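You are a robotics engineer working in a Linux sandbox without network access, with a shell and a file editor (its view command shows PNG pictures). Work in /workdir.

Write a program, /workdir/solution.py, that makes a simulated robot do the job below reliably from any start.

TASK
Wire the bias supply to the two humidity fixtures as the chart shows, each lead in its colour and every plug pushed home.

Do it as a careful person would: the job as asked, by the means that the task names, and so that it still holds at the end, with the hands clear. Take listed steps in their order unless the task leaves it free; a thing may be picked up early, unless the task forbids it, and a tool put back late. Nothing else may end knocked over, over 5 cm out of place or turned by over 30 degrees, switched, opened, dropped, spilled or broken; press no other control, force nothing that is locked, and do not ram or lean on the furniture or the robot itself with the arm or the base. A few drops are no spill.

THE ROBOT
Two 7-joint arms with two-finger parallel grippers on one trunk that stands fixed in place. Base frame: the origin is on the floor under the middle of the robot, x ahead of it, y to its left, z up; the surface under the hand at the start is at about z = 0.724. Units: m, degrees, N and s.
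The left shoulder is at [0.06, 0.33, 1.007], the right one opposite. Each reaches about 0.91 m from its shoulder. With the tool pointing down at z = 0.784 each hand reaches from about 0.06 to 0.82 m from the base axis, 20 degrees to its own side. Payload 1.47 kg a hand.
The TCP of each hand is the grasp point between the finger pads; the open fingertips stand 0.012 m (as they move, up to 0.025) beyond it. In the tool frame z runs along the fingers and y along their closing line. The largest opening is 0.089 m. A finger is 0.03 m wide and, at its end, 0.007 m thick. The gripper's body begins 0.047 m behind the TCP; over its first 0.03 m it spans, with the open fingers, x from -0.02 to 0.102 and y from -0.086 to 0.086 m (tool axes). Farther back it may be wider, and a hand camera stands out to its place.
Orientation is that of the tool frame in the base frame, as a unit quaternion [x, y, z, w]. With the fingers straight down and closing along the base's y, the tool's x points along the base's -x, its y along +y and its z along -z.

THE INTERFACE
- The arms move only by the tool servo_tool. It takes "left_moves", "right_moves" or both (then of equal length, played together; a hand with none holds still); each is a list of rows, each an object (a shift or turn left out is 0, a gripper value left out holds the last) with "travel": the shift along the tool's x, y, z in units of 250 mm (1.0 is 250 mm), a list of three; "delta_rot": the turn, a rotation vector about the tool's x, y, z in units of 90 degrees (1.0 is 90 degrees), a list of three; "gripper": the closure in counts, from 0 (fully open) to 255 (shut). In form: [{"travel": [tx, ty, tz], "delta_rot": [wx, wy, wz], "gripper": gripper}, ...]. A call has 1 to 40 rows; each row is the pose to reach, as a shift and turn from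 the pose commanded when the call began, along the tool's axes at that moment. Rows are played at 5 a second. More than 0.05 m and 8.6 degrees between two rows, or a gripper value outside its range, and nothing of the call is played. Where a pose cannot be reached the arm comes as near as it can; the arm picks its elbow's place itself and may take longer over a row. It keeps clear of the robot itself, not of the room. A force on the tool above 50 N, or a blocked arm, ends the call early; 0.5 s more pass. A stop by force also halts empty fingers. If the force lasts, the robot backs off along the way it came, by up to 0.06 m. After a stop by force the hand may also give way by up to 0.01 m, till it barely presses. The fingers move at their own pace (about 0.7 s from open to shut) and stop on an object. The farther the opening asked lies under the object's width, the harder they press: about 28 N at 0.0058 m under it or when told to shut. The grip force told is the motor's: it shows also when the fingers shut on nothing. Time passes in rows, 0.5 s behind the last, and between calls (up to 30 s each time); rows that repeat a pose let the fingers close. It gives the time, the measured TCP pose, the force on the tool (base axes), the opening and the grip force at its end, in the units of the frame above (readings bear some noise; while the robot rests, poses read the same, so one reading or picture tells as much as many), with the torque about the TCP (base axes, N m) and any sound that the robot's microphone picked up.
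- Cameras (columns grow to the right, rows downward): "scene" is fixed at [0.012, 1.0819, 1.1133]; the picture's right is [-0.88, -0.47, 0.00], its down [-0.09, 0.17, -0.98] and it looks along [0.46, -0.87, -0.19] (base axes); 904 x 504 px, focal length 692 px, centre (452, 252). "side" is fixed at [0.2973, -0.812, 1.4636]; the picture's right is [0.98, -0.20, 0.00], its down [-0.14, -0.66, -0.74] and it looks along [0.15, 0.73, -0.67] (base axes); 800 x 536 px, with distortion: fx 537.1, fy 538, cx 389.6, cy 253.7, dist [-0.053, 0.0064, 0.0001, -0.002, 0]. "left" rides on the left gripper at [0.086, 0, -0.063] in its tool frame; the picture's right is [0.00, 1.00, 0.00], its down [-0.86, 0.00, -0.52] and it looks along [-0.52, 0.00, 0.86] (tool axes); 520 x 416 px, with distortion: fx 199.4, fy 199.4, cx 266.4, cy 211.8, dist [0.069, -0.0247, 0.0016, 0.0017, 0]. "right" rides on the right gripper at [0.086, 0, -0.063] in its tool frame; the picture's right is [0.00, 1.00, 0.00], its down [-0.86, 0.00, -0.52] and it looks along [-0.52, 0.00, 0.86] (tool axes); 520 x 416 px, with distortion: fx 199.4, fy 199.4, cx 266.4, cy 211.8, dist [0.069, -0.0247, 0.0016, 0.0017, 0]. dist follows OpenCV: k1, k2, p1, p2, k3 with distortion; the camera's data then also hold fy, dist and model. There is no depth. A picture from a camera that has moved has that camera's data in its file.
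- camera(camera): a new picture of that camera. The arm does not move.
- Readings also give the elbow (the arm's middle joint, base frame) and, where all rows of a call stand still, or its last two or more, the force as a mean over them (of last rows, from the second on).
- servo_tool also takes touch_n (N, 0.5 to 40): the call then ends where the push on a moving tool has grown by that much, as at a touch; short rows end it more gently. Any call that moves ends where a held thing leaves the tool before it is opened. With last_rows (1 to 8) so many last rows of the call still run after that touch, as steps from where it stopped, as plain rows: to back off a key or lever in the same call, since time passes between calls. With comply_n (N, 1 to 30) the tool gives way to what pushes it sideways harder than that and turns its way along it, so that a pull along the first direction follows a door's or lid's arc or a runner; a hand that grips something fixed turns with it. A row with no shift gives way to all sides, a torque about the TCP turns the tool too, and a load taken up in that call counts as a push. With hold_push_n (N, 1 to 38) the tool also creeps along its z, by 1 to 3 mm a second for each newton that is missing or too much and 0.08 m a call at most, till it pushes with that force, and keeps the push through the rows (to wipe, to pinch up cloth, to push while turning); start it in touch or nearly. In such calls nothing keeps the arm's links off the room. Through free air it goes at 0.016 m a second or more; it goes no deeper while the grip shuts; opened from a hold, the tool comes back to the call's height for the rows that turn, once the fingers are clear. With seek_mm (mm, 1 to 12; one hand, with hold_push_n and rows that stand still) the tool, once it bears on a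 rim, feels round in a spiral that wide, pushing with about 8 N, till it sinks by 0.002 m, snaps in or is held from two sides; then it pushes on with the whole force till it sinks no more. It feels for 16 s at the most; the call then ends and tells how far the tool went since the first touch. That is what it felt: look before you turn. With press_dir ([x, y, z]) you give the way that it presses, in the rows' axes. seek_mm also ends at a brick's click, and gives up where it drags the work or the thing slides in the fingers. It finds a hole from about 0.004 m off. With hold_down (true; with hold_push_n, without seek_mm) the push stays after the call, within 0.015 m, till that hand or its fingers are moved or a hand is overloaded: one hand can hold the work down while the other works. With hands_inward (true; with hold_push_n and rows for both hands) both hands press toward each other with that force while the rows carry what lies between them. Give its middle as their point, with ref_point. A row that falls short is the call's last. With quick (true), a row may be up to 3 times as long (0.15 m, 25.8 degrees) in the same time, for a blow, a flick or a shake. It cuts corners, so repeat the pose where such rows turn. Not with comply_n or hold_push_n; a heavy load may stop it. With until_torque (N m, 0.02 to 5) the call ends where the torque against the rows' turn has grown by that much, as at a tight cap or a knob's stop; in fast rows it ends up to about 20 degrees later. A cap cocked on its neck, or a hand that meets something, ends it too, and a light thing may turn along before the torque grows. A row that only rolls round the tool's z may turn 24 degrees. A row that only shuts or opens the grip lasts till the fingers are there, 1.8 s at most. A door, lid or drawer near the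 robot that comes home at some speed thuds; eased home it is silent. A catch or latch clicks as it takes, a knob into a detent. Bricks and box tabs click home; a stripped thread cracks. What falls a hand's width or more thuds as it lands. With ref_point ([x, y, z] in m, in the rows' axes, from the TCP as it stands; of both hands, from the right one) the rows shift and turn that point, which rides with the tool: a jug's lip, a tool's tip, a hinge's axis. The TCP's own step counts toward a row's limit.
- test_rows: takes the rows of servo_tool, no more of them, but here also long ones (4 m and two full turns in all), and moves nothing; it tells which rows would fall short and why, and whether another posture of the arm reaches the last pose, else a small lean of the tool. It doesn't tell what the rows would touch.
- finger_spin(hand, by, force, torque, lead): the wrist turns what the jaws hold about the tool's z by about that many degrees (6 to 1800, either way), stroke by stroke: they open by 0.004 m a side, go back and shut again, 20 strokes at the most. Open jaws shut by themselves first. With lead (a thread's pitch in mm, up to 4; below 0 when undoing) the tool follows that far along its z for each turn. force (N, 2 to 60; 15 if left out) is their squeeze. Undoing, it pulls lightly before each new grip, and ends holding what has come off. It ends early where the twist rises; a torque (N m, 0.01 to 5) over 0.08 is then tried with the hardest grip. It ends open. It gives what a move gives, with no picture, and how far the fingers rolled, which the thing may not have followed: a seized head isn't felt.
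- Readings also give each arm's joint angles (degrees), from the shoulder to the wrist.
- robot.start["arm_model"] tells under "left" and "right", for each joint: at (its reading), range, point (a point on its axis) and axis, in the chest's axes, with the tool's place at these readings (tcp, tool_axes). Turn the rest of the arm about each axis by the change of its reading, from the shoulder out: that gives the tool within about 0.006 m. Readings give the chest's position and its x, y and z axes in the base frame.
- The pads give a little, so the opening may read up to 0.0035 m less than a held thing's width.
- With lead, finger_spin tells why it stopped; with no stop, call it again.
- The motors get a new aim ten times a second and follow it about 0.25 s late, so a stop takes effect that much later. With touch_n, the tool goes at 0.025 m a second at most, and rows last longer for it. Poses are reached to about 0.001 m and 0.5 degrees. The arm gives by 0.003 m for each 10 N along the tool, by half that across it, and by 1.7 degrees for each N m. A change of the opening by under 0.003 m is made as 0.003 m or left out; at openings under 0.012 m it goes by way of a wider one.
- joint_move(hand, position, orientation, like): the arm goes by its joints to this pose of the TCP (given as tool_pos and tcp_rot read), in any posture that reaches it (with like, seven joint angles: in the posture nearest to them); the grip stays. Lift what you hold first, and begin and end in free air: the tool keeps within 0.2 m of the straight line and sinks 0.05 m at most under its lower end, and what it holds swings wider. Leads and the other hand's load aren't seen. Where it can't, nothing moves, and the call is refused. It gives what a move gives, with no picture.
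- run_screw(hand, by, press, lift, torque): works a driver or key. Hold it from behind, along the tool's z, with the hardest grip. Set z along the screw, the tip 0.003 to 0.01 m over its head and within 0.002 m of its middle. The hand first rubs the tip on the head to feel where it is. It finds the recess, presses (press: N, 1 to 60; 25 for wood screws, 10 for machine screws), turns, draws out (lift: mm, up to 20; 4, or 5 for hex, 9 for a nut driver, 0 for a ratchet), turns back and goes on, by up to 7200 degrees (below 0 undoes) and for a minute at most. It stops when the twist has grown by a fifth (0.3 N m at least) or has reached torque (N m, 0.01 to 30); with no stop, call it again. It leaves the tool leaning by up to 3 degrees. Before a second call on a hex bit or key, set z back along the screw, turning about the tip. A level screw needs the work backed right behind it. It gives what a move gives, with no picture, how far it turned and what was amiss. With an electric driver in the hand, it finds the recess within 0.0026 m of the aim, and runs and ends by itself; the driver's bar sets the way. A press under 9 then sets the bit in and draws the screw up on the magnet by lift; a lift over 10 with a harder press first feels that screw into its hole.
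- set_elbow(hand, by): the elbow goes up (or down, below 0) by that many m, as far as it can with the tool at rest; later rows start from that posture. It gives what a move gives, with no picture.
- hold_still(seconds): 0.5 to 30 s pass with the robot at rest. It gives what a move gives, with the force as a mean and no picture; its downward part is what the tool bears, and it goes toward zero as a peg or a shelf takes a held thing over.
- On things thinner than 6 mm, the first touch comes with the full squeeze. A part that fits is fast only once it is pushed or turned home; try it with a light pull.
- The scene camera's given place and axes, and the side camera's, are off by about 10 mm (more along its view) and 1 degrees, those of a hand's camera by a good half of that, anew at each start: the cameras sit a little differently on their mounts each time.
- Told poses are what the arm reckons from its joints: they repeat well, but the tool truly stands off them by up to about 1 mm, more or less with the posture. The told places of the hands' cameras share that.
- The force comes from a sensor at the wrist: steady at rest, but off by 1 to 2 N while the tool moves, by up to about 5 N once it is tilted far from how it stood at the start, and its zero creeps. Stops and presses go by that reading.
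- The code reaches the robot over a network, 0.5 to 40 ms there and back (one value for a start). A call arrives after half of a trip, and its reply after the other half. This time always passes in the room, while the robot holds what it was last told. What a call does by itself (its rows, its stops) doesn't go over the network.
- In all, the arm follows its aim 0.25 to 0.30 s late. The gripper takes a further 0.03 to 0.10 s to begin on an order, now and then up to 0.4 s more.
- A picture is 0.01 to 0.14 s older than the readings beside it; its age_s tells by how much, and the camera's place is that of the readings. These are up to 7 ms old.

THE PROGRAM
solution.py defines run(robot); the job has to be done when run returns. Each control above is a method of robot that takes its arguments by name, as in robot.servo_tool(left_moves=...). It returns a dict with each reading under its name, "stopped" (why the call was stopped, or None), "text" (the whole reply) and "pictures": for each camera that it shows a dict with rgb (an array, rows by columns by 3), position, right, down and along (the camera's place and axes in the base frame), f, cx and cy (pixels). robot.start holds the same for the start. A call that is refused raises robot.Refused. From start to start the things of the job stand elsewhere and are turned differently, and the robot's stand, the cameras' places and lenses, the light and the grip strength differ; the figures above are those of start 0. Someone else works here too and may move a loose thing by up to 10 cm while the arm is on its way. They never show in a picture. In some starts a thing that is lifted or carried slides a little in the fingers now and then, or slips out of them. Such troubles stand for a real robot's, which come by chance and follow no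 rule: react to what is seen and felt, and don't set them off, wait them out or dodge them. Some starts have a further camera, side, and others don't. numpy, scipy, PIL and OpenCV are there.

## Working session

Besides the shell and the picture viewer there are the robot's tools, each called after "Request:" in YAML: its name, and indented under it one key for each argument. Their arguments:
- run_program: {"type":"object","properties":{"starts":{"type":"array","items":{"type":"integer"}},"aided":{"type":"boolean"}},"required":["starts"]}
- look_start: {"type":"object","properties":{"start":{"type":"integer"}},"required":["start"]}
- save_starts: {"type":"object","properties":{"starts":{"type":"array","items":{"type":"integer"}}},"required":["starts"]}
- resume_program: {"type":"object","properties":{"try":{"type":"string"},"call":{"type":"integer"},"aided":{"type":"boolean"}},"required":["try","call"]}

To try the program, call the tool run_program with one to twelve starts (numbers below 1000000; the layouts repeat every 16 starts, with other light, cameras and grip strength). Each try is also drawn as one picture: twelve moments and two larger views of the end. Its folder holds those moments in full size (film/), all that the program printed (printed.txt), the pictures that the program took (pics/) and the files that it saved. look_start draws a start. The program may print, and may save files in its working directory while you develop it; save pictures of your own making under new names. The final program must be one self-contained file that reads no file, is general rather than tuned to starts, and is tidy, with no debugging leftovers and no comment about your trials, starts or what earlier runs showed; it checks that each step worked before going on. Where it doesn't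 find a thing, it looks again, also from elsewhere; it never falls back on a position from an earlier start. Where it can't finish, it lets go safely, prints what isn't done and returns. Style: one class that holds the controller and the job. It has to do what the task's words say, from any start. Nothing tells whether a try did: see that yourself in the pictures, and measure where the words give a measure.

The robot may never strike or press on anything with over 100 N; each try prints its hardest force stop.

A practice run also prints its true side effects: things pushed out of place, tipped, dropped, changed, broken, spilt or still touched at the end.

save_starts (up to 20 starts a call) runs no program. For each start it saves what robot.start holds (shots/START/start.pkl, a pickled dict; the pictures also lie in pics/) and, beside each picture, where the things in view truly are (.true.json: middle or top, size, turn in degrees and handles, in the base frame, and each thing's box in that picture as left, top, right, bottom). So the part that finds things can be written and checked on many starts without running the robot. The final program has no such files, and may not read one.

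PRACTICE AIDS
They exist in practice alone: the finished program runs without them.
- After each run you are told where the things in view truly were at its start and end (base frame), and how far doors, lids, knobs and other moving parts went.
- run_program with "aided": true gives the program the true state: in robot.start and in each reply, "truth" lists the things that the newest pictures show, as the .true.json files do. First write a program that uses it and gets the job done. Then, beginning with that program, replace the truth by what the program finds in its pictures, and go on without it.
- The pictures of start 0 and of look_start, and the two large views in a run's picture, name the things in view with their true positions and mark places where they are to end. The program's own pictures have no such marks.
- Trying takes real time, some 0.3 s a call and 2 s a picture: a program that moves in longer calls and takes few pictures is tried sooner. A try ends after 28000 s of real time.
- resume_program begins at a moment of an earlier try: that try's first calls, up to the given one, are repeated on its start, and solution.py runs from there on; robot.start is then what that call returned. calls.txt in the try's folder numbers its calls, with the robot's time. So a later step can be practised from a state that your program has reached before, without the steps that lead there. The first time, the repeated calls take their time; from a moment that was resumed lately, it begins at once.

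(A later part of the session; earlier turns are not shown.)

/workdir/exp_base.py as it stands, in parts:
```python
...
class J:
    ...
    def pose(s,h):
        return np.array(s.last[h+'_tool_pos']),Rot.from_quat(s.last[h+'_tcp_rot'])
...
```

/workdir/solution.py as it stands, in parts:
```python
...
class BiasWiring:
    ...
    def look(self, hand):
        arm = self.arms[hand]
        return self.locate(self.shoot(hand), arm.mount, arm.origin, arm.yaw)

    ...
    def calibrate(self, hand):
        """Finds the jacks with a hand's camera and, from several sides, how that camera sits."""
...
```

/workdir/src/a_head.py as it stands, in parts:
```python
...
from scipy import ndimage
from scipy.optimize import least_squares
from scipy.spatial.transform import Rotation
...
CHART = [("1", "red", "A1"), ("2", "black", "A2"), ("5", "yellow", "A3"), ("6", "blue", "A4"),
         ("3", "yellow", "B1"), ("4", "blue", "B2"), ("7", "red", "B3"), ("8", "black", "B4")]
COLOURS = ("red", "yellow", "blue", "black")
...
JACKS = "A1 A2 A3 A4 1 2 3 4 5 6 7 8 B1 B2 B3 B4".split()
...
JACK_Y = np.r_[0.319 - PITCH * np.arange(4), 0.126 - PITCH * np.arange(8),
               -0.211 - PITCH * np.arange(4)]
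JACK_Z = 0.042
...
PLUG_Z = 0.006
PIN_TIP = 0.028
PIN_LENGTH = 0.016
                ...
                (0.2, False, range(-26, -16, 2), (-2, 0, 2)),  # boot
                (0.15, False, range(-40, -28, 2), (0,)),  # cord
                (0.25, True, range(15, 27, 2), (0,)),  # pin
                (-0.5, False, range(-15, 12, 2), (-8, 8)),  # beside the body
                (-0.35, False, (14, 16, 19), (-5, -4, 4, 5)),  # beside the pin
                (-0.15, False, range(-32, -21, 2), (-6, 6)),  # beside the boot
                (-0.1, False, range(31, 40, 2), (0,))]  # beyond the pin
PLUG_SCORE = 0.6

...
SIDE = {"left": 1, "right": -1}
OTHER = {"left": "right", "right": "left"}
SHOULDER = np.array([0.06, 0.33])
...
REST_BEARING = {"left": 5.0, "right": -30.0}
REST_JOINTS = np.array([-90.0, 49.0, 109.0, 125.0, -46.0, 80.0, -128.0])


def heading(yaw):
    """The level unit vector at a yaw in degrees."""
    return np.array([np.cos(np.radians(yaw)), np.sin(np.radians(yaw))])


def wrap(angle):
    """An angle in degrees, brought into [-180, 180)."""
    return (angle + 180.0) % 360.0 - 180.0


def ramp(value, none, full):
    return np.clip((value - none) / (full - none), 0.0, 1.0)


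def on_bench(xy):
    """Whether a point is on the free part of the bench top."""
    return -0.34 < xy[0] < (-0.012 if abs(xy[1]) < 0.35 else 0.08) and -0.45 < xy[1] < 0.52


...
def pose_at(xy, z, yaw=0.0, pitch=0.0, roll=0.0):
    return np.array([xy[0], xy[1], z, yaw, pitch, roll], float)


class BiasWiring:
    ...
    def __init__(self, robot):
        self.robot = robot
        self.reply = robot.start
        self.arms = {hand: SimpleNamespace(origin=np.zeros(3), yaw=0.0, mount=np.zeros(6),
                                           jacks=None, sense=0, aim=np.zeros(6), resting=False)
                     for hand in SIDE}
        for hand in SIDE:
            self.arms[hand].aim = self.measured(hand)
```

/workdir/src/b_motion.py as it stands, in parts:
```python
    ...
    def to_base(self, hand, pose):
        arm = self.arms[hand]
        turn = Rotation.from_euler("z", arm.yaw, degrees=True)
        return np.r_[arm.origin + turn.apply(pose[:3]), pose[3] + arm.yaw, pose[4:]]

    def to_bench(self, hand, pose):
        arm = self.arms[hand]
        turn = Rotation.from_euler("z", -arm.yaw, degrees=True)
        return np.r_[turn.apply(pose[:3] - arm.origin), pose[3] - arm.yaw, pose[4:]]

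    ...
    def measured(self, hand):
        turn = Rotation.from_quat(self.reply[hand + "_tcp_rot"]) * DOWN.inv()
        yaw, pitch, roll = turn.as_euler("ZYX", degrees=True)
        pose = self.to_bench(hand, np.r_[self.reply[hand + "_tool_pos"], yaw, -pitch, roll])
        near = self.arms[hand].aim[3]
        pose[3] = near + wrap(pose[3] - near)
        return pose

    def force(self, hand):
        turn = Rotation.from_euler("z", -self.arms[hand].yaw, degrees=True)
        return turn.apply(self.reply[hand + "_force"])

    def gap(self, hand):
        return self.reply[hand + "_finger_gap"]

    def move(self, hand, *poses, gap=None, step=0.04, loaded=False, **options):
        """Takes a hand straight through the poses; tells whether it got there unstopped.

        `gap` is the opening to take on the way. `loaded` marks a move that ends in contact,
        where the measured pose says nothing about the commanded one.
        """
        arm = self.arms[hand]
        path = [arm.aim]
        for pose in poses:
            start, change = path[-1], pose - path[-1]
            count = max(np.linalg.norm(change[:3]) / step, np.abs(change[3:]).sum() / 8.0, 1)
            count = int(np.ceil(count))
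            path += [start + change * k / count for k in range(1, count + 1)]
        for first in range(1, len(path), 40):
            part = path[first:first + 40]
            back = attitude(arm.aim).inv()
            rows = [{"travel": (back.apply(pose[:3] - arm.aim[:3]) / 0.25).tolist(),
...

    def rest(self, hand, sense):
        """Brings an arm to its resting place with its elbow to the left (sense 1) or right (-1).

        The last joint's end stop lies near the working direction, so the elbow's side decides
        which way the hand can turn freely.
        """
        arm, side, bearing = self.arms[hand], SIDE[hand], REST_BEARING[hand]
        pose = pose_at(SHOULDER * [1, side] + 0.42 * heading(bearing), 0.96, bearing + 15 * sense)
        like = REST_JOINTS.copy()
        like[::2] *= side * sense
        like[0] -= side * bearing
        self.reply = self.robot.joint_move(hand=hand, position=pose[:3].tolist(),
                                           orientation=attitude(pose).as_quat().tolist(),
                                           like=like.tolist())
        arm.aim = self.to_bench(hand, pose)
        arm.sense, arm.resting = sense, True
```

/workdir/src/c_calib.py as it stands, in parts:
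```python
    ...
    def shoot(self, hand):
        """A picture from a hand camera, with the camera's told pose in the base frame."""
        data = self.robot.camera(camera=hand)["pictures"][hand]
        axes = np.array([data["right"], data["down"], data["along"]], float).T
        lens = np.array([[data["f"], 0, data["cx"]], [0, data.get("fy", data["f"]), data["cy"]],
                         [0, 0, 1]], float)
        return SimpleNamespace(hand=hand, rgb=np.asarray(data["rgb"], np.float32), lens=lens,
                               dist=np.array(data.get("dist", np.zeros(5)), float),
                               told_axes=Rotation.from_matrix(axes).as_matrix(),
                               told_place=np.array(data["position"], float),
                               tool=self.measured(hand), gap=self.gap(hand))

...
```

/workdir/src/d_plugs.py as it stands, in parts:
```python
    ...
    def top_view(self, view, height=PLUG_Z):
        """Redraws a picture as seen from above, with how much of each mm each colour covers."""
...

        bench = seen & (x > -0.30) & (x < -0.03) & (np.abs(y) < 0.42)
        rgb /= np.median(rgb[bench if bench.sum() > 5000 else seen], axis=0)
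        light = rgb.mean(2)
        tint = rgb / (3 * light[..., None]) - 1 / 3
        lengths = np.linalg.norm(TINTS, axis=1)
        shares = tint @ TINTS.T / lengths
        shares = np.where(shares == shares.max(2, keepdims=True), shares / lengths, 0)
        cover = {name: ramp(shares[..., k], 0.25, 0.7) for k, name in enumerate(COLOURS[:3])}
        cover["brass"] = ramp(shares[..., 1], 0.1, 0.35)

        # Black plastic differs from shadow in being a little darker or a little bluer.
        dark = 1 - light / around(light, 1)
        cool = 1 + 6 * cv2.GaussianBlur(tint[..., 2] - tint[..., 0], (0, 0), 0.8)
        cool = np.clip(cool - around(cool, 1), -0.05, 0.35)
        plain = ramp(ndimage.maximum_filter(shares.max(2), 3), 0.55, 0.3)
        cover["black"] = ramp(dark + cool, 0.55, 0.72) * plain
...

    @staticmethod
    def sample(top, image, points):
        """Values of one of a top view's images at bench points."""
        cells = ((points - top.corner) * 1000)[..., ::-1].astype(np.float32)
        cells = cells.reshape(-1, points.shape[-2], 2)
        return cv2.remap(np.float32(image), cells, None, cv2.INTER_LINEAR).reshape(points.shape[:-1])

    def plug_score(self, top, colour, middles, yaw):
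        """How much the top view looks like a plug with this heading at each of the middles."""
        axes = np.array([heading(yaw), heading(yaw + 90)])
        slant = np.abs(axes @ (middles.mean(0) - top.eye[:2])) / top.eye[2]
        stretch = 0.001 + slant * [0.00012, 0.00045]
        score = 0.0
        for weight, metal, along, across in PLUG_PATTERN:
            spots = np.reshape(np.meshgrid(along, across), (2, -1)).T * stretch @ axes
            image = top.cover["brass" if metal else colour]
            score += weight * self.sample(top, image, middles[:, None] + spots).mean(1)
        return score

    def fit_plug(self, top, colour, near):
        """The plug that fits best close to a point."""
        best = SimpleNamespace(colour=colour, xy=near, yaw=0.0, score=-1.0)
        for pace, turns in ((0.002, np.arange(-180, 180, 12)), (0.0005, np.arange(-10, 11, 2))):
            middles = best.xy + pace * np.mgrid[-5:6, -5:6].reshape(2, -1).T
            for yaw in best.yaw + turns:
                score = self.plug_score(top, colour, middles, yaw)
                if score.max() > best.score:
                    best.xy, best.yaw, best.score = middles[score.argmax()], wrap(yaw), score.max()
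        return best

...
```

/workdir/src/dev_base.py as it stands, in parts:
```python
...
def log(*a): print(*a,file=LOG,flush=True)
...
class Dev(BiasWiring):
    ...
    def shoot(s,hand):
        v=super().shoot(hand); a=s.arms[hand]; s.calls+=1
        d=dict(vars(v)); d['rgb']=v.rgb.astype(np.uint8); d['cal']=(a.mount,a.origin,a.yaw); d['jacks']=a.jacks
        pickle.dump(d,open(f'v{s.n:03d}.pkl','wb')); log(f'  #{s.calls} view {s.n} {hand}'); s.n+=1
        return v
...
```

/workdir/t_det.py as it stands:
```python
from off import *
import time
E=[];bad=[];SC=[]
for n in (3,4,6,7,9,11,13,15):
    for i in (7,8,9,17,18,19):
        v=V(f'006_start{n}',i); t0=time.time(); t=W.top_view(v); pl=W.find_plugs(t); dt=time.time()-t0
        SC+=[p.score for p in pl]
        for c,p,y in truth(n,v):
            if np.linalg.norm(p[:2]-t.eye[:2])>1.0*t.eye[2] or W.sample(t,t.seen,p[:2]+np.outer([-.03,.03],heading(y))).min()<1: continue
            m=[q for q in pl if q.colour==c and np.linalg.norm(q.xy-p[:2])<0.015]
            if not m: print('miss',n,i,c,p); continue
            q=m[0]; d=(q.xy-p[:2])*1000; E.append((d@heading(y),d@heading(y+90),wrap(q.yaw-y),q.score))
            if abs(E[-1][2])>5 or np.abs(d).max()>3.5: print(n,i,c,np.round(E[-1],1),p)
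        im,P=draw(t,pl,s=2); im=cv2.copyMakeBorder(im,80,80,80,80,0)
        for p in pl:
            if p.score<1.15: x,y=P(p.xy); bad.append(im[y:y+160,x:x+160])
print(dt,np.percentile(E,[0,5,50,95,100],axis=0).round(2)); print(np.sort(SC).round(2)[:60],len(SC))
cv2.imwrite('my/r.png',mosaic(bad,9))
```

View /workdir/my/r.png

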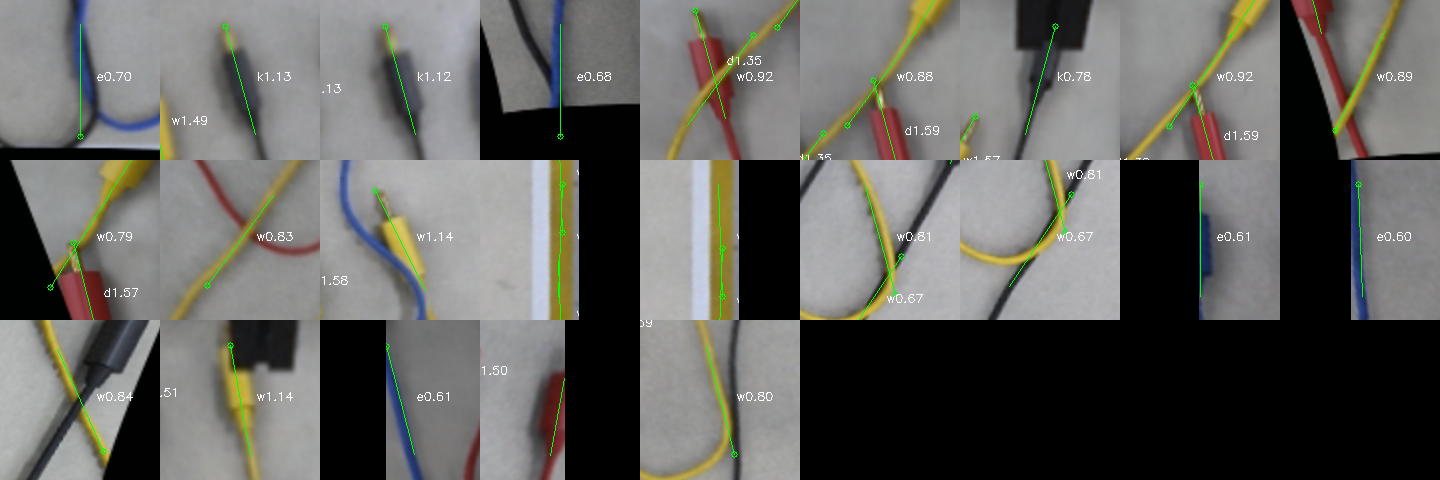

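```bash
cd /workdir && python - <<'EOF'
s=open('src/a_head.py').read()
s=s.replace("(0.15, False, range(-40, -28, 2), (0,)),","(0.2, False, range(-44, -28, 2), (0,)),")
s=s.replace("(-0.35, False, (14, 16, 19)","(-0.5, False, (14, 16, 19)")
s=s.replace("(-0.1, False, range(31, 40, 2), (0,))]","(-0.2, False, range(31, 44, 2), (0,))]")
s=s.replace("PLUG_SCORE = 0.6","PLUG_SCORE = 0.7")
open('src/a_head.py','w').write(s)
s=open('src/d_plugs.py').read()
s=s.replace("ramp(shares[..., k], 0.25, 0.7)","ramp(shares[..., k], 0.3, 0.75)")
a=s.index('    def fit_plug'); 
s=s[:a]+'''    def fit_plug(self, top, colour, near, yaws):
        """The plug that fits best close to a point, with about one of these headings."""
        best = SimpleNamespace(colour=colour, xy=near, yaw=0.0, score=-1.0)
        for pace, turns in ((0.002, yaws), (0.0005, np.arange(-10, 11, 2))):
            middles = best.xy + pace * np.mgrid[-5:6, -5:6].reshape(2, -1).T
            for yaw in best.yaw + np.array(turns):
                score = self.plug_score(top, colour, middles, yaw)
                if score.max() > best.score:
                    best.xy, best.yaw, best.score = middles[score.argmax()], wrap(yaw), score.max()
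        return best

    def find_plugs(self, top):
        """The loose plugs that a top view shows whole."""
        plugs = []
        for colour in COLOURS:
            bulk = cv2.GaussianBlur(top.cover[colour], (0, 0), 5.0)
            peaks = np.argwhere((bulk == ndimage.maximum_filter(bulk, 11)) & (bulk > 0.42)
                                & (cv2.blur(top.cover[colour], (41, 41)) < 0.62))
            fits = []
            for spot in top.corner + 0.001 * peaks:
                if on_bench(spot) and np.linalg.norm(spot - top.eye[:2]) < top.eye[2]:
                    fit = self.fit_plug(top, colour, spot, range(-180, 180, 12))
                    fits += [fit, self.fit_plug(top, colour, spot, [fit.yaw + 180])]
            for plug in sorted(fits, key=lambda fit: -fit.score):
                if plug.score > PLUG_SCORE and all(
                        other.colour != colour or np.linalg.norm(other.xy - plug.xy) > 0.024
                        for other in plugs):
                    plugs.append(plug)
        outline = grid((-0.036, 0, 0.03), (-0.008, 0.008))
        return [plug for plug in plugs
                if self.sample(top, top.seen, place(outline, plug.xy, plug.yaw)).all()]
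'''
s=s.replace('''            spots = np.reshape(np.meshgrid(along, across), (2, -1)).T * stretch @ axes
''','''            spots = grid(along, across) * stretch @ axes
''')
open('src/d_plugs.py','w').write(s)
s=open('src/a_head.py').read()
s=s.replace('''def on_bench(xy):''','''def grid(along, across):
    return np.reshape(np.meshgrid(along, across), (2, -1)).T


def place(points, xy, yaw):
    """Points given along and across a heading from a spot, as bench points."""
    return xy + points @ np.array([heading(yaw), heading(yaw + 90)])


def on_bench(xy):''')
open('src/a_head.py','w').write(s)
s=open('src/c_calib.py').read()
s=s.replace('''        data = self.robot.camera(camera=hand)''','''        self.reply = self.robot.hold_still(seconds=0.5)
        data = self.robot.camera(camera=hand)''')
open('src/c_calib.py','w').write(s)
EOF
python t_det.py; grep -n "heard\|snap" -r runs/005_start0/printed.txt runs/005_start0/log.txt 2>/dev/null | cut -c1-300 | head; ls runs/005_start0; tail -22 runs/005_start0/printed.txt | cut -c1-260
```

```text
6 19 yellow [-3.   5.1 -0.1  1.6] [-0.1333 -0.2292  0.0064]
6 19 yellow [-2.6  6.4 -0.1  1.6] [-0.143  -0.2848  0.0064]
9 7 black [-3.9 -0.1 -1.4  1.4] [-0.1046  0.1729  0.0089]
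9 7 black [-5.1  1.8 -0.4  1.3] [-0.1365  0.121   0.0089]
9 7 blue [-3.3 -2.1 -1.4  1.5] [-0.1133  0.0721  0.0089]
9 7 blue [-3.5 -2.  -1.4  1.6] [-0.1226  0.0179  0.0089]
9 8 black [-4.5  2.1 -0.4  1.5] [-0.1365  0.121   0.0089]
miss 9 18 yellow [-0.2107 -0.1602  0.0048]
miss 9 19 yellow [-0.2107 -0.1602  0.0048]
0.2319185733795166 [[-5.06 -2.26 -2.24  1.1 ]
 [-2.14 -0.88 -1.42  1.43]
 [-0.06  0.46  0.39  1.6 ]
 [ 1.49  1.73  2.11  1.64]
 [ 3.49  6.36  2.81  1.65]]
[0.71 0.75 0.76 0.96 0.97 1.03 1.03 1.04 1.1  1.12 1.13 1.25 1.27 1.29 1.32 1.36 1.37 1.37 1.38 1.41 1.42 1.42 1.43 1.43 1.43 1.43 1.44 1.44 1.45 1.45 1.45 1.46 1.46 1.46 1.47 1.47 1.47 1.48 1.48
 1.48 1.48 1.48 1.49 1.49 1.49 1.49 1.49 1.49 1.5  1.5  1.5  1.5  1.5  1.5  1.5  1.5  1.51 1.51 1.51 1.51] 346
runs/005_start0/log.txt:35:mv left [0.5782 0.2348 0.7854] err [-7.8 -1.8 -0.3] [-0.2  0.8  0.1] gap 0.0118 28.2 None t 20.4 F [-17.8, -0.4, 7.0] [ -42   44   59  113  -47   53 -130] ['heard: snap']
runs/005_start0/log.txt:36:@ 24 pos [16.  -0.7 -0.3] rot [-0.2  0.8  0.1] F [-17.7   2.    7. ] [0.06, 0.12, 0.05] 0.0118  ['heard']
runs/005_start0/log.txt:49:mv left [0.5544 0.2316 0.7854] err [0.4 0.  0.2] [ 0.1 -0.1 -0.1] gap 0.0118 28.1 None t 27.0 F [-0.1, 0.3, 0.1] [ -45   42   61  117  -48   51 -128] ['heard: pop']
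runs/005_start0/log.txt:50:@ 0 pos [ 0.4 -0.   0.2] rot [ 0.1 -0.1 -0.1] F [-0.1  0.3  0.1] [-0.05, -0.01, -0.01] 0.0118  ['heard']
calls.txt
film
film.png
log.txt
look00.pkl
look01.pkl
look02.pkl
look03.pkl
look04.pkl
look05.pkl
look06.pkl
look07.pkl
look08.pkl
pics
printed.txt
solution.py
```

```bash
cd /workdir && cat >> src/d_plugs.py <<'EOF'

    def trace_cord(self, top, plug):
        """The run of a plug's cord from its boot on, as rows of x, y and heading to the plug."""
        image = cv2.GaussianBlur(top.cover[plug.colour], (0, 0), 1.2)
        paths = np.r_[plug.xy - PIN_TIP * heading(plug.yaw), plug.yaw][None, None]
        scores, turns = np.zeros(1), np.arange(-12, 13, 4)
        for _ in range(40):
            yaws = (paths[:, -1, 2:] + turns).ravel()
            paths = paths.repeat(len(turns), 0)
            ends = paths[:, -1, :2] - CORD_STEP * heading(yaws).T
            scores = (scores[:, None] - 0.003 * turns ** 2).ravel() + self.sample(top, image, ends)
            keep = np.argsort(-scores)[:400]
            paths, scores = np.hstack([paths, np.c_[ends, yaws][:, None]])[keep], scores[keep]
        shown = self.sample(top, image, paths[0, :, :2]) > 0.35
        lost = np.convolve(shown, np.ones(5))[4:] == 0
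        return paths[0, :max(np.argmax(np.r_[lost, True]), 1)]

    def clutter(self, top, plug, cord):
        """What lies about in a top view, apart from this plug and its own cord."""
        def stroke(points, width):
            cells = np.int32(np.round((np.array(points) - top.corner) * 1000))[:, ::-1]
            return cv2.polylines(np.zeros(top.seen.shape), [cells.copy()], False, 1.0, width)

        def along(start, end, width):
            return stroke(place(grid((start, end), (0,)), plug.xy, plug.yaw), width)

        layers = {colour: top.cover[colour].copy() for colour in COLOURS}
        layers[plug.colour] *= (1 - stroke(cord[:, :2], 10)) * (1 - along(-0.02, 0.008, 19))
        for colour in ("yellow", "black"):
            layers[colour] *= 1 - along(0.013, 0.028, 8)
        things = np.uint8(sum(layers.values()) > 0.6)
        things = np.float32(cv2.morphologyEx(things, cv2.MORPH_OPEN, np.ones((2, 2), np.uint8)))
        for other in self.plugs:
            if other.home:
                things += 3 * stroke([(0, JACK_Y[other.jack]), (-0.04, JACK_Y[other.jack])], 28)
        return things

    def observe(self, hand, xy, yaw=0.0, height=VIEW_Z):
        """Looks down on a spot of the bench and notes where the loose plugs in view now lie."""
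        spot = xy + 0.035 * heading(yaw)
        spot[0] = min(spot[0], -0.03)
        self.travel(hand, self.within_reach(hand, pose_at(spot, height, yaw, -20)))
        top = self.top_view(self.look(hand))
        top.plugs = self.find_plugs(top)
        for colour in COLOURS:
            known = [plug for plug in self.plugs if plug.colour == colour and not plug.home]
            found = [plug for plug in top.plugs if plug.colour == colour]
            apart = np.full((len(known), len(found) + len(known)), 0.18)
            for i, old in enumerate(known):
                old.in_view = False
                for j, new in enumerate(found):
                    distance = np.linalg.norm(new.xy - old.xy)
                    unmoved = distance < 0.008 and abs(wrap(new.yaw - old.yaw)) < 15
                    apart[i, j] = distance if unmoved or new.score > SURE_SCORE else 1.0
            for i, j in zip(*linear_sum_assignment(np.sqrt(apart))):
                if j < len(found):
                    known[i].xy, known[i].yaw, known[i].in_view = found[j].xy, found[j].yaw, True
        return top

    def survey(self):
        """Finds all sixteen plugs, pairs them into leads and gives each its jack."""
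        found = []
        for x in (-0.14, -0.21, -0.08):
            for hand in sorted(SIDE, key=lambda name: self.arms[name].resting):
                self.take_hand(hand, SIDE[hand])
                for y in (0.06, 0.20, 0.34):
                    for plug in self.observe(hand, np.array([x, SIDE[hand] * y]), height=0.15).plugs:
                        if all(other.colour != plug.colour or np.linalg.norm(other.xy - plug.xy) > 0.02
                               for other in found) and plug.score > SURE_SCORE:
                            found.append(plug)
            groups = {colour: sorted((plug for plug in found if plug.colour == colour),
                                     key=lambda plug: -plug.xy[1]) for colour in COLOURS}
            if all(len(group) == 4 for group in groups.values()):
                break
        else:
            return False
        for output, colour, terminal in CHART:
            ends = groups[colour][:2] if terminal.startswith("A") else groups[colour][2:]
            for plug, mate, jack in zip(ends, ends[::-1], sorted(map(JACKS.index, (output, terminal)))):
                plug.mate, plug.jack, plug.home = mate, jack, False
            self.plugs += ends
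        return True
EOF
cat >> src/b_motion.py <<'EOF'

    def reach_margin(self, hand, sense, pose):
        """How far a pose lies within an arm's reach, in degrees of turn or the like."""
        base = self.to_base(hand, pose)
        out = base[:2] - SHOULDER * [1, SIDE[hand]]
        radius = np.linalg.norm(out)
        turn = sense * (base[3] - np.degrees(np.arctan2(out[1], out[0])))
        return min(turn + np.interp(radius, *TURN_LIMIT), 240 - turn,
                   400 * (REACH[1] - radius), 400 * (radius - REACH[0]))

    def within_reach(self, hand, pose):
        """The nearest pose that the arm takes with ease."""
        base, sense = self.to_base(hand, pose), self.arms[hand].sense
        out = base[:2] - SHOULDER * [1, SIDE[hand]]
        radius = np.clip(np.linalg.norm(out), *REACH)
        bearing = np.degrees(np.arctan2(out[1], out[0]))
        base[:2] += radius * heading(bearing) - out
        base[3] = bearing + sense * max(sense * (base[3] - bearing), -np.interp(radius, *TURN_LIMIT))
        return self.to_bench(hand, base)

    def travel(self, hand, pose):
        """Takes an empty hand to a pose, over the instruments and the cords."""
        start, end = self.arms[hand].aim.copy(), pose.copy()
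        way = [corner for corner in (start, end) if corner[2] < CLEAR_Z - 0.005]
        start[2] = end[2] = CLEAR_Z
        return self.move(hand, *way, pose, gap=OPEN_GAP)

    def park(self, hand):
        arm = self.arms[hand]
        if not arm.resting:
            self.travel(hand, self.to_bench(hand, self.rest_pose(hand, arm.sense)))
            self.rest(hand, arm.sense)

    def take_hand(self, hand, sense):
        """Makes this the working hand, with the other one out of its way."""
        self.park(OTHER[hand])
        if self.arms[hand].sense != sense:
            self.park(hand)
            self.rest(hand, sense)
EOF
python - <<'EOF'
s=open('src/b_motion.py').read()
s=s.replace('''        path = [arm.aim]
''','''        arm.resting, path = False, [arm.aim]
''')
s=s.replace('''    def rest(self, hand, sense):''','''    @staticmethod
    def rest_pose(hand, sense):
        spot = SHOULDER * [1, SIDE[hand]] + 0.42 * heading(REST_BEARING[hand])
        return pose_at(spot, 0.96, REST_BEARING[hand] + 15 * sense)

    def rest(self, hand, sense):''')
s=s.replace('''        pose = pose_at(SHOULDER * [1, side] + 0.42 * heading(bearing), 0.96, bearing + 15 * sense)
''','''        pose = self.rest_pose(hand, sense)
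''')
open('src/b_motion.py','w').write(s)
s=open('src/a_head.py').read()
s=s.replace("import least_squares","import least_squares, linear_sum_assignment")
s=s.replace("PLUG_SCORE = 0.7\n","PLUG_SCORE = 0.7\nSURE_SCORE = 1.0\nCORD_STEP = 0.004\n")
s=s.replace('''-128.0])
''','''-128.0])
REACH = (0.22, 0.72)
# By distance from the shoulder: how far the hand turns against the sense of its elbow.
TURN_LIMIT = ((0.3, 0.4, 0.5, 0.6, 0.7), (42, 38, 32, 23, 10))
FINGERTIP = 0.025

# The handling: the opening round a plug, how far behind its middle it is held, and TCP heights.
OPEN_GAP = 0.021
HOLD = 0.008
CLEAR_Z = 0.115
VIEW_Z = 0.12
CARRY_Z = 0.095
''')
s=s.replace('''        for hand in SIDE:
            self.arms[hand].aim''','''        self.plugs = []
        for hand in SIDE:
            self.arms[hand].aim''')
open('src/a_head.py','w').write(s)
EOF
cat > src/e_handle.py <<'EOF'

    # ------------------------------------------------------------------ taking a plug

    def crowding(self, top, clutter, xy, yaw, along=(-14, 14), across=20):
        """The mm² of clutter where the fingers would go down at a spot."""
        spots = 0.001 * grid(range(along[0], along[1] + 1), range(-across, across + 1))
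        return self.sample(top, clutter, place(spots, xy, yaw)).sum()

    @staticmethod
    def hand_fits(xy, yaw):
        """Whether the lowered hand and its camera stay clear of the instruments."""
        corners = place(np.array([(0.02, 0.07), (0.02, -0.07), (-0.11, 0.04), (-0.11, -0.04)]), xy, yaw)
        return corners[:, 0].max() < -0.003 or np.abs(corners[:, 1]).min() > 0.35

    def lower_on(self, hand, xy, yaw, height):
        """Lowers the fingertips to a height over the bench, or to what they touch first."""
        goal = pose_at(xy, FINGERTIP + height, yaw)
        if not self.travel(hand, pose_at(xy, FINGERTIP + 0.055, yaw)):
            return False
        if not self.move(hand, goal, touch_n=4):
            self.move(hand, self.arms[hand].aim + [0, 0, 0.0005, 0, 0, 0])
        return self.measured(hand)[2] < FINGERTIP + 0.0065

    def grip(self, hand, gap):
        aim = self.arms[hand].aim.copy()
        self.move(hand, aim, aim, gap=gap, loaded=True)
        return self.gap(hand)

    def holds_plug(self, hand):
        return 0.0095 < self.gap(hand) < 0.0135

    def pull_clear(self, hand, top, clutter, cord):
        """Draws a plug by its cord to where that cord lies free; tells whether it was tried."""
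        sense, best = self.arms[hand].sense, None
        for k in range(4, len(cord) - 2):
            xy, yaw = cord[k, :2], cord[k - 1:k + 3, 2].mean()
            length = PIN_TIP + k * CORD_STEP + 0.01
            end = xy - length * heading(yaw)
            if not on_bench(xy - 0.04 * heading(yaw)) or self.crowding(top, clutter, xy, yaw) > 8:
                continue
            cost = length + 0.0005 * self.crowding(top, clutter, xy, yaw, (-40, 0))
            for turned in wrap(yaw) + np.array([0, -180, 180]):
                if all(self.reach_margin(hand, sense, pose_at(spot, 0, turned)) > -15
                       and self.hand_fits(spot, turned) for spot in (xy, end)):
                    if best is None or cost < best[0]:
                        best = (cost, xy, end, turned)
                    break
        if best is None:
            return False
        _, xy, end, yaw = best
        yaw = self.within_reach(hand, pose_at(xy, 0, yaw))[3]
        if self.lower_on(hand, xy, yaw, -0.003):
            self.grip(hand, 0.0)
            self.move(hand, self.within_reach(hand, pose_at(end, FINGERTIP + 0.008, yaw)), step=0.015)
            self.grip(hand, OPEN_GAP)
        return True

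    def pick(self, hand, plug, height, back_out):
        """Takes a plug from the bench and lifts it; gives the TCP's height at the grip, or None."""
        xy = plug.xy - HOLD * heading(plug.yaw)
        yaw = self.within_reach(hand, pose_at(xy, 0, plug.yaw))[3]
        if not self.lower_on(hand, xy, yaw, height):
            return None
        self.grip(hand, 0.0)
        if not self.holds_plug(hand):
            self.grip(hand, OPEN_GAP)
            return None
        level = self.measured(hand)[2]
        xy = xy - back_out * heading(yaw)
        self.move(hand, pose_at(xy, level + 0.008, yaw), pose_at(xy, CARRY_Z, yaw), step=0.025)
        return level

    def put_down(self, hand, plug):
        """Lays a held plug on the bench, or notes where one has left the fingers."""
        arm = self.arms[hand]
        if self.gap(hand) > 0.002:
            spot = (-0.16, arm.aim[1] + 0.3 * (plug.mate.xy[1] - arm.aim[1]))
            self.move(hand, pose_at(arm.aim, CARRY_Z, arm.aim[3]),
                      self.within_reach(hand, pose_at(spot, CARRY_Z - 0.02)), step=0.025)
            self.move(hand, pose_at(arm.aim, FINGERTIP + 0.005, arm.aim[3]), touch_n=4)
        self.grip(hand, OPEN_GAP)
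        plug.xy, plug.yaw = arm.aim[:2].copy(), arm.aim[3]

    # ------------------------------------------------------------------ plugging in

    def push(self, hand, mouth):
        """Pushes the held plug along x from the pose that has its tip at the jack's mouth."""
        arm, depth, snapped = self.arms[hand], -1.0, False
        ahead = np.array([1.0, 0, 0, 0, 0, 0])
        goal = mouth + 0.012 * ahead
        for _ in range(8):
            self.move(hand, goal, step=0.006, loaded=True)
            snapped = "snap" in str(self.reply.get("heard"))
            before, depth = depth, self.measured(hand)[0] - mouth[0]
            pressing = -self.force(hand)[0]
            missed = depth < 0.0035 and pressing > 12
            if snapped or missed or depth > PIN_LENGTH + 0.008 or not self.holds_plug(hand):
                break
            if pressing > 38 and depth < before + 0.0005:
                break
            goal[0] = arm.aim[0] + np.clip((42 - pressing) / 2800, 0.001, 0.008)
        self.move(hand, mouth + (depth if snapped else -0.01) * ahead, step=0.01, loaded=snapped)
        return snapped

    def insert(self, hand, plug, level):
        """Carries a held plug to its jack and pushes it home."""
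        jack = self.arms[hand].jacks[plug.jack]
        mouth = pose_at(jack[:2] - [PIN_TIP + HOLD, 0], level + JACK_Z - PLUG_Z)
        before = mouth - [0.01, 0, 0, 0, 0, 0]
        if not self.move(hand, pose_at(before, CARRY_Z), before + [0, 0, 0.008, 0, 0, 0], step=0.025):
            return False
        for dy, dz in ((0, 0), (0, 3), (0, -3), (0, 6), (3, 1), (-3, 1)):
            shift = np.array([0, dy, dz, 0, 0, 0]) * 0.001
            if not self.holds_plug(hand) or not self.move(hand, before + shift):
                return False
            if self.push(hand, mouth + shift):
                self.grip(hand, OPEN_GAP)
                plug.home, plug.xy, plug.yaw = True, jack[:2] - [PIN_TIP - PIN_LENGTH, 0], 0.0
                return True
        return False
EOF
cat > src/f_job.py <<'EOF'

    # ------------------------------------------------------------------ the job

    def choose_hand(self, plug):
        """The hand and elbow sense that best reach both a plug and its jack."""
        def merit(choice):
            hand, sense = choice
            arm = self.arms[hand]
            grasp = pose_at(plug.xy - HOLD * heading(plug.yaw), 0, plug.yaw)
            home = pose_at((-0.02, JACK_Y[plug.jack]), 0)
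            margin = min(self.reach_margin(hand, sense, grasp) + 5,
                         self.reach_margin(hand, sense, home))
            return (100 * min(margin, 0) + min(margin, 8) + 6 * (sense == SIDE[hand])
                    + 4 * (sense == arm.sense) + 3 * (not arm.resting))

        return max(((hand, sense) for hand in SIDE for sense in (1, -1)), key=merit)

    def find_again(self, plug):
        """Looks for a loose plug from the hand that is to take it; gives hand and top view."""
        shifts = [(0, 0), (0, 0), (-0.08, 0), (0, 0.12), (0, -0.12), (0.08, 0), (0, 0)]
        for shift in shifts:
            hand, sense = self.choose_hand(plug)
            self.take_hand(hand, sense)
            spot = plug.xy + (0 if plug.in_view else np.array(shift))
            top = self.observe(hand, spot, np.clip(plug.yaw, -60, 60))
            if (plug.in_view and np.linalg.norm(plug.xy - spot) < 0.04
                    and self.choose_hand(plug) == (hand, sense)):
                return hand, top
        return None, None

    def connect(self, plug):
        """Takes one plug and pushes it home in its jack, freeing it first where cords lie on it."""
        pulls = failures = 0
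        while failures < 5:
            hand, top = self.find_again(plug)
            if top is None:
                return False
            cord = self.trace_cord(top, plug)
            clutter = self.clutter(top, plug, cord)
            hold = plug.xy - HOLD * heading(plug.yaw)
            fits = self.hand_fits(hold, plug.yaw)
            crowded = self.crowding(top, clutter, hold, plug.yaw) > 8
            if (crowded or not fits) and pulls < 2 + failures:
                if self.pull_clear(hand, top, clutter, cord):
                    pulls += 1
                    plug.xy = (plug.xy + self.arms[hand].aim[:2]) / 2
                    continue
            if not fits:
                return False
            covered = self.crowding(top, clutter, plug.xy, plug.yaw, (0, 30), 9) > 8
            level = self.pick(hand, plug, 0.004 if crowded else 0.0015, 0.03 * covered)
            if level is not None:
                if self.insert(hand, plug, level):
                    return True
                self.put_down(hand, plug)
            failures += 1
        return False

    @staticmethod
    def first_end(plug):
        """The end of a lead to plug in first: its cord should neither cover nor drag the other."""
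        def cost(end):
            spread = (JACK_Y[end.jack] - end.mate.xy[1]) * np.sign(end.mate.jack - end.jack)
            return spread if spread > 0.08 else 1 - spread

        return min((plug, plug.mate), key=cost)

    def wire(self):
        for _ in range(2):
            waiting = [plug for plug in self.plugs if not plug.home]
            while waiting:
                first = self.first_end(max(waiting, key=lambda plug: plug.xy[0]))
                for plug in (first, first.mate):
                    if not plug.home:
                        self.connect(plug)
                waiting = [plug for plug in waiting if plug is not first and plug is not first.mate]

    def run(self):
        for hand in SIDE:
            self.rest(hand, SIDE[hand])
        for hand in SIDE:
            self.take_hand(hand, SIDE[hand])
            if not self.calibrate(hand):
                print("Not done: the jacks were not found.")
                return
        if not self.survey():
            print("Not done: the plugs were not found.")
            return
        self.wire()
        for plug in self.plugs:
            if not plug.home:
                print(f"Not done: the {plug.colour} plug for jack {JACKS[plug.jack]}.")
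EOF
sed -i 's/plug.mate, plug.jack, plug.home = mate, jack, False/plug.mate, plug.jack, plug.home, plug.in_view = mate, jack, False, True/' src/d_plugs.py
cat > src/dev_job.py <<'EOF'
    def nm(s,p): return f"{p.colour}->{JACKS[p.jack]} at {np.round(p.xy*1000).tolist()} {p.yaw:.0f}"
    def connect(s,p):
        log('CONNECT',s.nm(p)); ok=super().connect(p); log('RESULT',JACKS[p.jack],ok); return ok
    def find_plugs(s,top):
        pl=super().find_plugs(top); log('  found',[(p.colour[-1],*np.round(p.xy*1000).astype(int).tolist(),int(p.yaw),round(float(p.score),2)) for p in pl]); return pl
    def clutter(s,top,plug,cord):
        c=super().clutter(top,plug,cord)
        im=np.clip(top.rgb*150,0,255).astype(np.uint8)[...,::-1].copy(); b=im.copy(); b[c>0]=(b[c>0]//2)+np.array([127,0,127],np.uint8)
        C=lambda p:np.int32(np.round((p-top.corner)*1000))[:,::-1].copy()
        cv2.polylines(b,[C(cord[:,:2])],False,(0,255,0),1)
        cv2.polylines(b,[C(place(np.array([(-22,-20),(-22,20),(6,20),(6,0),(28,0),(6,0),(6,-20)])*.001,plug.xy,plug.yaw))],True,(0,255,0),1)
        cv2.imwrite(f'c{s.n-1:03d}.png',np.hstack([a[::-1,::-1][90:330,170:350] for a in (im,b)]))
        log('SEEN',s.n-1,s.nm(plug),'crowd',round(float(s.crowding(top,c,plug.xy-HOLD*heading(plug.yaw),plug.yaw))),'cord',len(cord))
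        return c
    def pull_clear(s,*a):
        r=super().pull_clear(*a); log('PULL',r); return r
    def pick(s,hand,*a):
        r=super().pick(hand,*a); log('PICK',hand,s.arms[hand].sense,a[1:],r); return r
    def push(s,hand,*a):
        s.shoot(hand); r=super().push(hand,*a); log('PUSH',r); return r
    def put_down(s,*a):
        log('PUTDOWN'); return super().put_down(*a)
def run(robot):
    j=Dev(robot); t=time.time()
    try:
        j.run()
        for h in sorted(SIDE,key=lambda n:j.arms[n].resting):
            j.take_hand(h,j.arms[h].sense); j.observe(h,np.array([-0.06,SIDE[h]*0.17]),height=0.2); j.park(h)
    except Exception:
        import traceback; log(traceback.format_exc()); print(traceback.format_exc()[-400:])
    log('END',sum(p.home for p in j.plugs),'real',time.time()-t,'sim',j.reply['time'])
EOF
cat > build.sh <<'EOF'
cd /workdir; cat src/[a-z]_*.py src/dev_base.py src/dev_job.py > solution.py; python -m pyflakes solution.py 2>/dev/null; python -m py_compile solution.py
EOF
sed -i 's/v=super().shoot(hand); a=s.arms\[hand\]; s.calls+=1/v=super().shoot(hand); a=s.arms[hand]; s.calls+=2/' src/dev_base.py
sh build.sh
```

```text
(no output)
```

Request:
run_program:
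  starts: [0,4,11,7]

```text
start 0: the program ran to its end; ended at 813 s after 563 calls; force stops 0; side effects: none; picture: runs/007_start0/film.png
truly, at the start (base frame, m): red test lead middle [0.413, 0.196, 0.726]; red banana plug middle [0.487, 0.292, 0.73], turned -51.0 degrees; red banana plug middle [0.522, 0.248, 0.73], turned -51.0 degrees; black test lead middle [0.39, 0.093, 0.727]; black banana plug middle [0.519, 0.085, 0.73], turned -99.0 degrees; black banana plug middle [0.498, 0.032, 0.73], turned -106.0 degrees; yellow test lead middle [0.37, 0.131, 0.728]; yellow banana plug middle [0.483, 0.175, 0.73], turned -74.0 degrees; yellow banana plug middle [0.494, 0.137, 0.73], turned -79.0 degrees; blue test lead middle [0.416, -0.044, 0.726]; blue banana plug middle [0.531, -0.005, 0.73], turned -85.0 degrees; blue banana plug middle [0.536, -0.061, 0.73], turned -85.0 degrees; yellow test lead middle [0.494, -0.391, 0.726]; yellow banana plug middle [0.593, -0.322, 0.73], turned -69.0 degrees; yellow banana plug middle [0.613, -0.374, 0.73], turned -69.0 degrees; blue test lead middle [0.408, -0.278, 0.726]
truly, at the end (base frame, m): red test lead middle [0.485, 0.125, 0.746]; red banana plug middle [0.578, 0.234, 0.766], turned -82.0 degrees; red banana plug middle [0.604, 0.043, 0.766], turned -82.0 degrees; black test lead middle [0.486, 0.081, 0.742]; black banana plug middle [0.582, 0.198, 0.766], turned -82.0 degrees; black banana plug middle [0.607, 0.007, 0.766], turned -82.0 degrees; yellow test lead middle [0.451, 0.13, 0.737]; yellow banana plug middle [0.588, 0.163, 0.766], turned -82.0 degrees; yellow banana plug middle [0.52, 0.173, 0.73], turned -47.0 degrees; blue test lead middle [0.517, -0.016, 0.751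]; blue banana plug middle [0.592, 0.127, 0.766], turned -82.0 degrees; blue banana plug middle [0.627, -0.135, 0.766], turned -83.0 degrees; yellow test lead middle [0.545, -0.181, 0.742]; yellow banana plug middle [0.613, -0.029, 0.766], turned -81.0 degrees; yellow banana plug middle [0.649, -0.291, 0.766], turned -82.0 degrees; blue test lead middle [0.538, -0.203, 0.743]
Not done: the yellow plug for jack 5.

start 4: the program ran to its end; ended at 714 s after 526 calls; force stops 0; side effects: none; picture: runs/007_start4/film.png
truly, at the start (base frame, m): red test lead middle [0.346, 0.328, 0.721]; red banana plug middle [0.467, 0.317, 0.725], turned -109.0 degrees; red banana plug middle [0.448, 0.264, 0.725], turned -109.0 degrees; black test lead middle [0.397, 0.03, 0.721]; black banana plug middle [0.502, 0.1, 0.725], turned -69.0 degrees; black banana plug middle [0.522, 0.048, 0.725], turned -69.0 degrees; yellow test lead middle [0.354, 0.174, 0.721]; yellow banana plug middle [0.476, 0.197, 0.725], turned -92.0 degrees; yellow banana plug middle [0.474, 0.141, 0.725], turned -93.0 degrees; blue test lead middle [0.458, -0.045, 0.721]; blue banana plug middle [0.569, 0.006, 0.725], turned -79.0 degrees; blue banana plug middle [0.579, -0.049, 0.725], turned -79.0 degrees; yellow test lead middle [0.419, -0.385, 0.721]; yellow banana plug middle [0.511, -0.306, 0.725], turned -62.0 degrees; yellow banana plug middle [0.535, -0.357, 0.725], turned -58.0 degrees; blue test lead middle [0.51, -0.362, 0.722]
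truly, at the end (base frame, m): red test lead middle [0.509, 0.136, 0.743]; red banana plug middle [0.603, 0.246, 0.761], turned -83.0 degrees; red banana plug middle [0.627, 0.054, 0.761], turned -83.0 degrees; black test lead middle [0.507, 0.098, 0.739]; black banana plug middle [0.607, 0.21, 0.761], turned -83.0 degrees; black banana plug middle [0.631, 0.019, 0.761], turned -83.0 degrees; yellow test lead middle [0.531, 0.029, 0.744]; yellow banana plug middle [0.611, 0.174, 0.761], turned -83.0 degrees; yellow banana plug middle [0.643, -0.089, 0.761], turned -83.0 degrees; blue test lead middle [0.542, -0.004, 0.74]; blue banana plug middle [0.616, 0.139, 0.761], turned -83.0 degrees; blue banana plug middle [0.649, -0.124, 0.761], turned -83.0 degrees; yellow test lead middle [0.56, -0.16, 0.747]; yellow banana plug middle [0.635, -0.017, 0.761], turned -83.0 degrees; yellow banana plug middle [0.667, -0.28, 0.761], turned -83.0 degrees; blue test lead middle [0.561, -0.215, 0.735]
Not done: the blue plug for jack B2.

start 11: the program ran to its end; ended at 687 s after 492 calls; force stops 0; side effects: none; picture: runs/007_start11/film.png
truly, at the start (base frame, m): red test lead middle [0.408, 0.331, 0.714]; red banana plug middle [0.529, 0.322, 0.718], turned -107.0 degrees; red banana plug middle [0.513, 0.269, 0.718], turned -107.0 degrees; black test lead middle [0.445, 0.009, 0.714]; black banana plug middle [0.546, 0.085, 0.718], turned -66.0 degrees; black banana plug middle [0.569, 0.034, 0.718], turned -66.0 degrees; yellow test lead middle [0.432, 0.164, 0.714]; yellow banana plug middle [0.545, 0.214, 0.718], turned -79.0 degrees; yellow banana plug middle [0.556, 0.16, 0.718], turned -79.0 degrees; blue test lead middle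 [0.493, -0.065, 0.714]; blue banana plug middle [0.602, -0.012, 0.718], turned -78.0 degrees; blue banana plug middle [0.614, -0.067, 0.718], turned -78.0 degrees; yellow test lead middle [0.544, -0.38, 0.715]; yellow banana plug middle [0.633, -0.299, 0.718], turned -65.0 degrees; yellow banana plug middle [0.66, -0.349, 0.718], turned -65.0 degrees; blue test lead middle [0.54, -0.221, 0.714]
truly, at the end (base frame, m): red test lead middle [0.555, 0.141, 0.733]; red banana plug middle [0.644, 0.254, 0.754], turned -80.0 degrees; red banana plug middle [0.676, 0.064, 0.754], turned -81.0 degrees; black test lead middle [0.511, 0.143, 0.723]; black banana plug middle [0.65, 0.218, 0.754], turned -81.0 degrees; black banana plug middle [0.572, -0.007, 0.718], turned -142.0 degrees; yellow test lead middle [0.583, 0.036, 0.736]; yellow banana plug middle [0.656, 0.183, 0.754], turned -80.0 degrees; yellow banana plug middle [0.699, -0.078, 0.754], turned -81.0 degrees; blue test lead middle [0.593, 0.001, 0.734]; blue banana plug middle [0.662, 0.147, 0.754], turned -80.0 degrees; blue banana plug middle [0.705, -0.114, 0.754], turned -81.0 degrees; yellow test lead middle [0.619, -0.153, 0.736]; yellow banana plug middle [0.687, -0.007, 0.754], turned -80.0 degrees; yellow banana plug middle [0.731, -0.269, 0.754], turned -81.0 degrees; blue test lead middle [0.619, -0.187, 0.729]
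Not done: the black plug for jack 2.

start 7: the program ran to its end; ended at 139 s after 116 calls; force stops 0; side effects: none; picture: runs/007_start7/film.png
truly, at the start (base frame, m): red test lead middle [0.389, 0.204, 0.716]; red banana plug middle [0.504, 0.24, 0.72], turned -86.0 degrees; red banana plug middle [0.508, 0.184, 0.72], turned -86.0 degrees; black test lead middle [0.463, 0.074, 0.716]; black banana plug middle [0.586, 0.043, 0.72], turned -117.0 degrees; black banana plug middle [0.561, -0.007, 0.72], turned -117.0 degrees; yellow test lead middle [0.469, 0.204, 0.72]; yellow banana plug middle [0.576, 0.146, 0.72], turned -132.0 degrees; yellow banana plug middle [0.538, 0.104, 0.72], turned -132.0 degrees; blue test lead middle [0.393, -0.079, 0.716]; blue banana plug middle [0.513, -0.061, 0.72], turned -95.0 degrees; blue banana plug middle [0.508, -0.116, 0.72], turned -95.0 degrees; yellow test lead middle [0.382, -0.34, 0.716]; yellow banana plug middle [0.502, -0.354, 0.72], turned -110.0 degrees; yellow banana plug middle [0.483, -0.406, 0.72], turned -110.0 degrees; blue test lead middle [0.344, -0.226, 0.716]
truly, at the end (base frame, m): red test lead middle [0.389, 0.204, 0.716]; red banana plug middle [0.504, 0.24, 0.72], turned -86.0 degrees; red banana plug middle [0.508, 0.184, 0.72], turned -86.0 degrees; black test lead middle [0.463, 0.074, 0.716]; black banana plug middle [0.586, 0.043, 0.72], turned -117.0 degrees; black banana plug middle [0.561, -0.007, 0.72], turned -117.0 degrees; yellow test lead middle [0.469, 0.204, 0.72]; yellow banana plug middle [0.576, 0.146, 0.72], turned -132.0 degrees; yellow banana plug middle [0.538, 0.104, 0.72], turned -132.0 degrees; blue test lead middle [0.393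, -0.079, 0.716]; blue banana plug middle [0.513, -0.061, 0.72], turned -95.0 degrees; blue banana plug middle [0.508, -0.116, 0.72], turned -95.0 degrees; yellow test lead middle [0.382, -0.34, 0.716]; yellow banana plug middle [0.502, -0.354, 0.72], turned -110.0 degrees; yellow banana plug middle [0.483, -0.406, 0.72], turned -110.0 degrees; blue test lead middle [0.344, -0.226, 0.716]
Not done: the plugs were not found.
```

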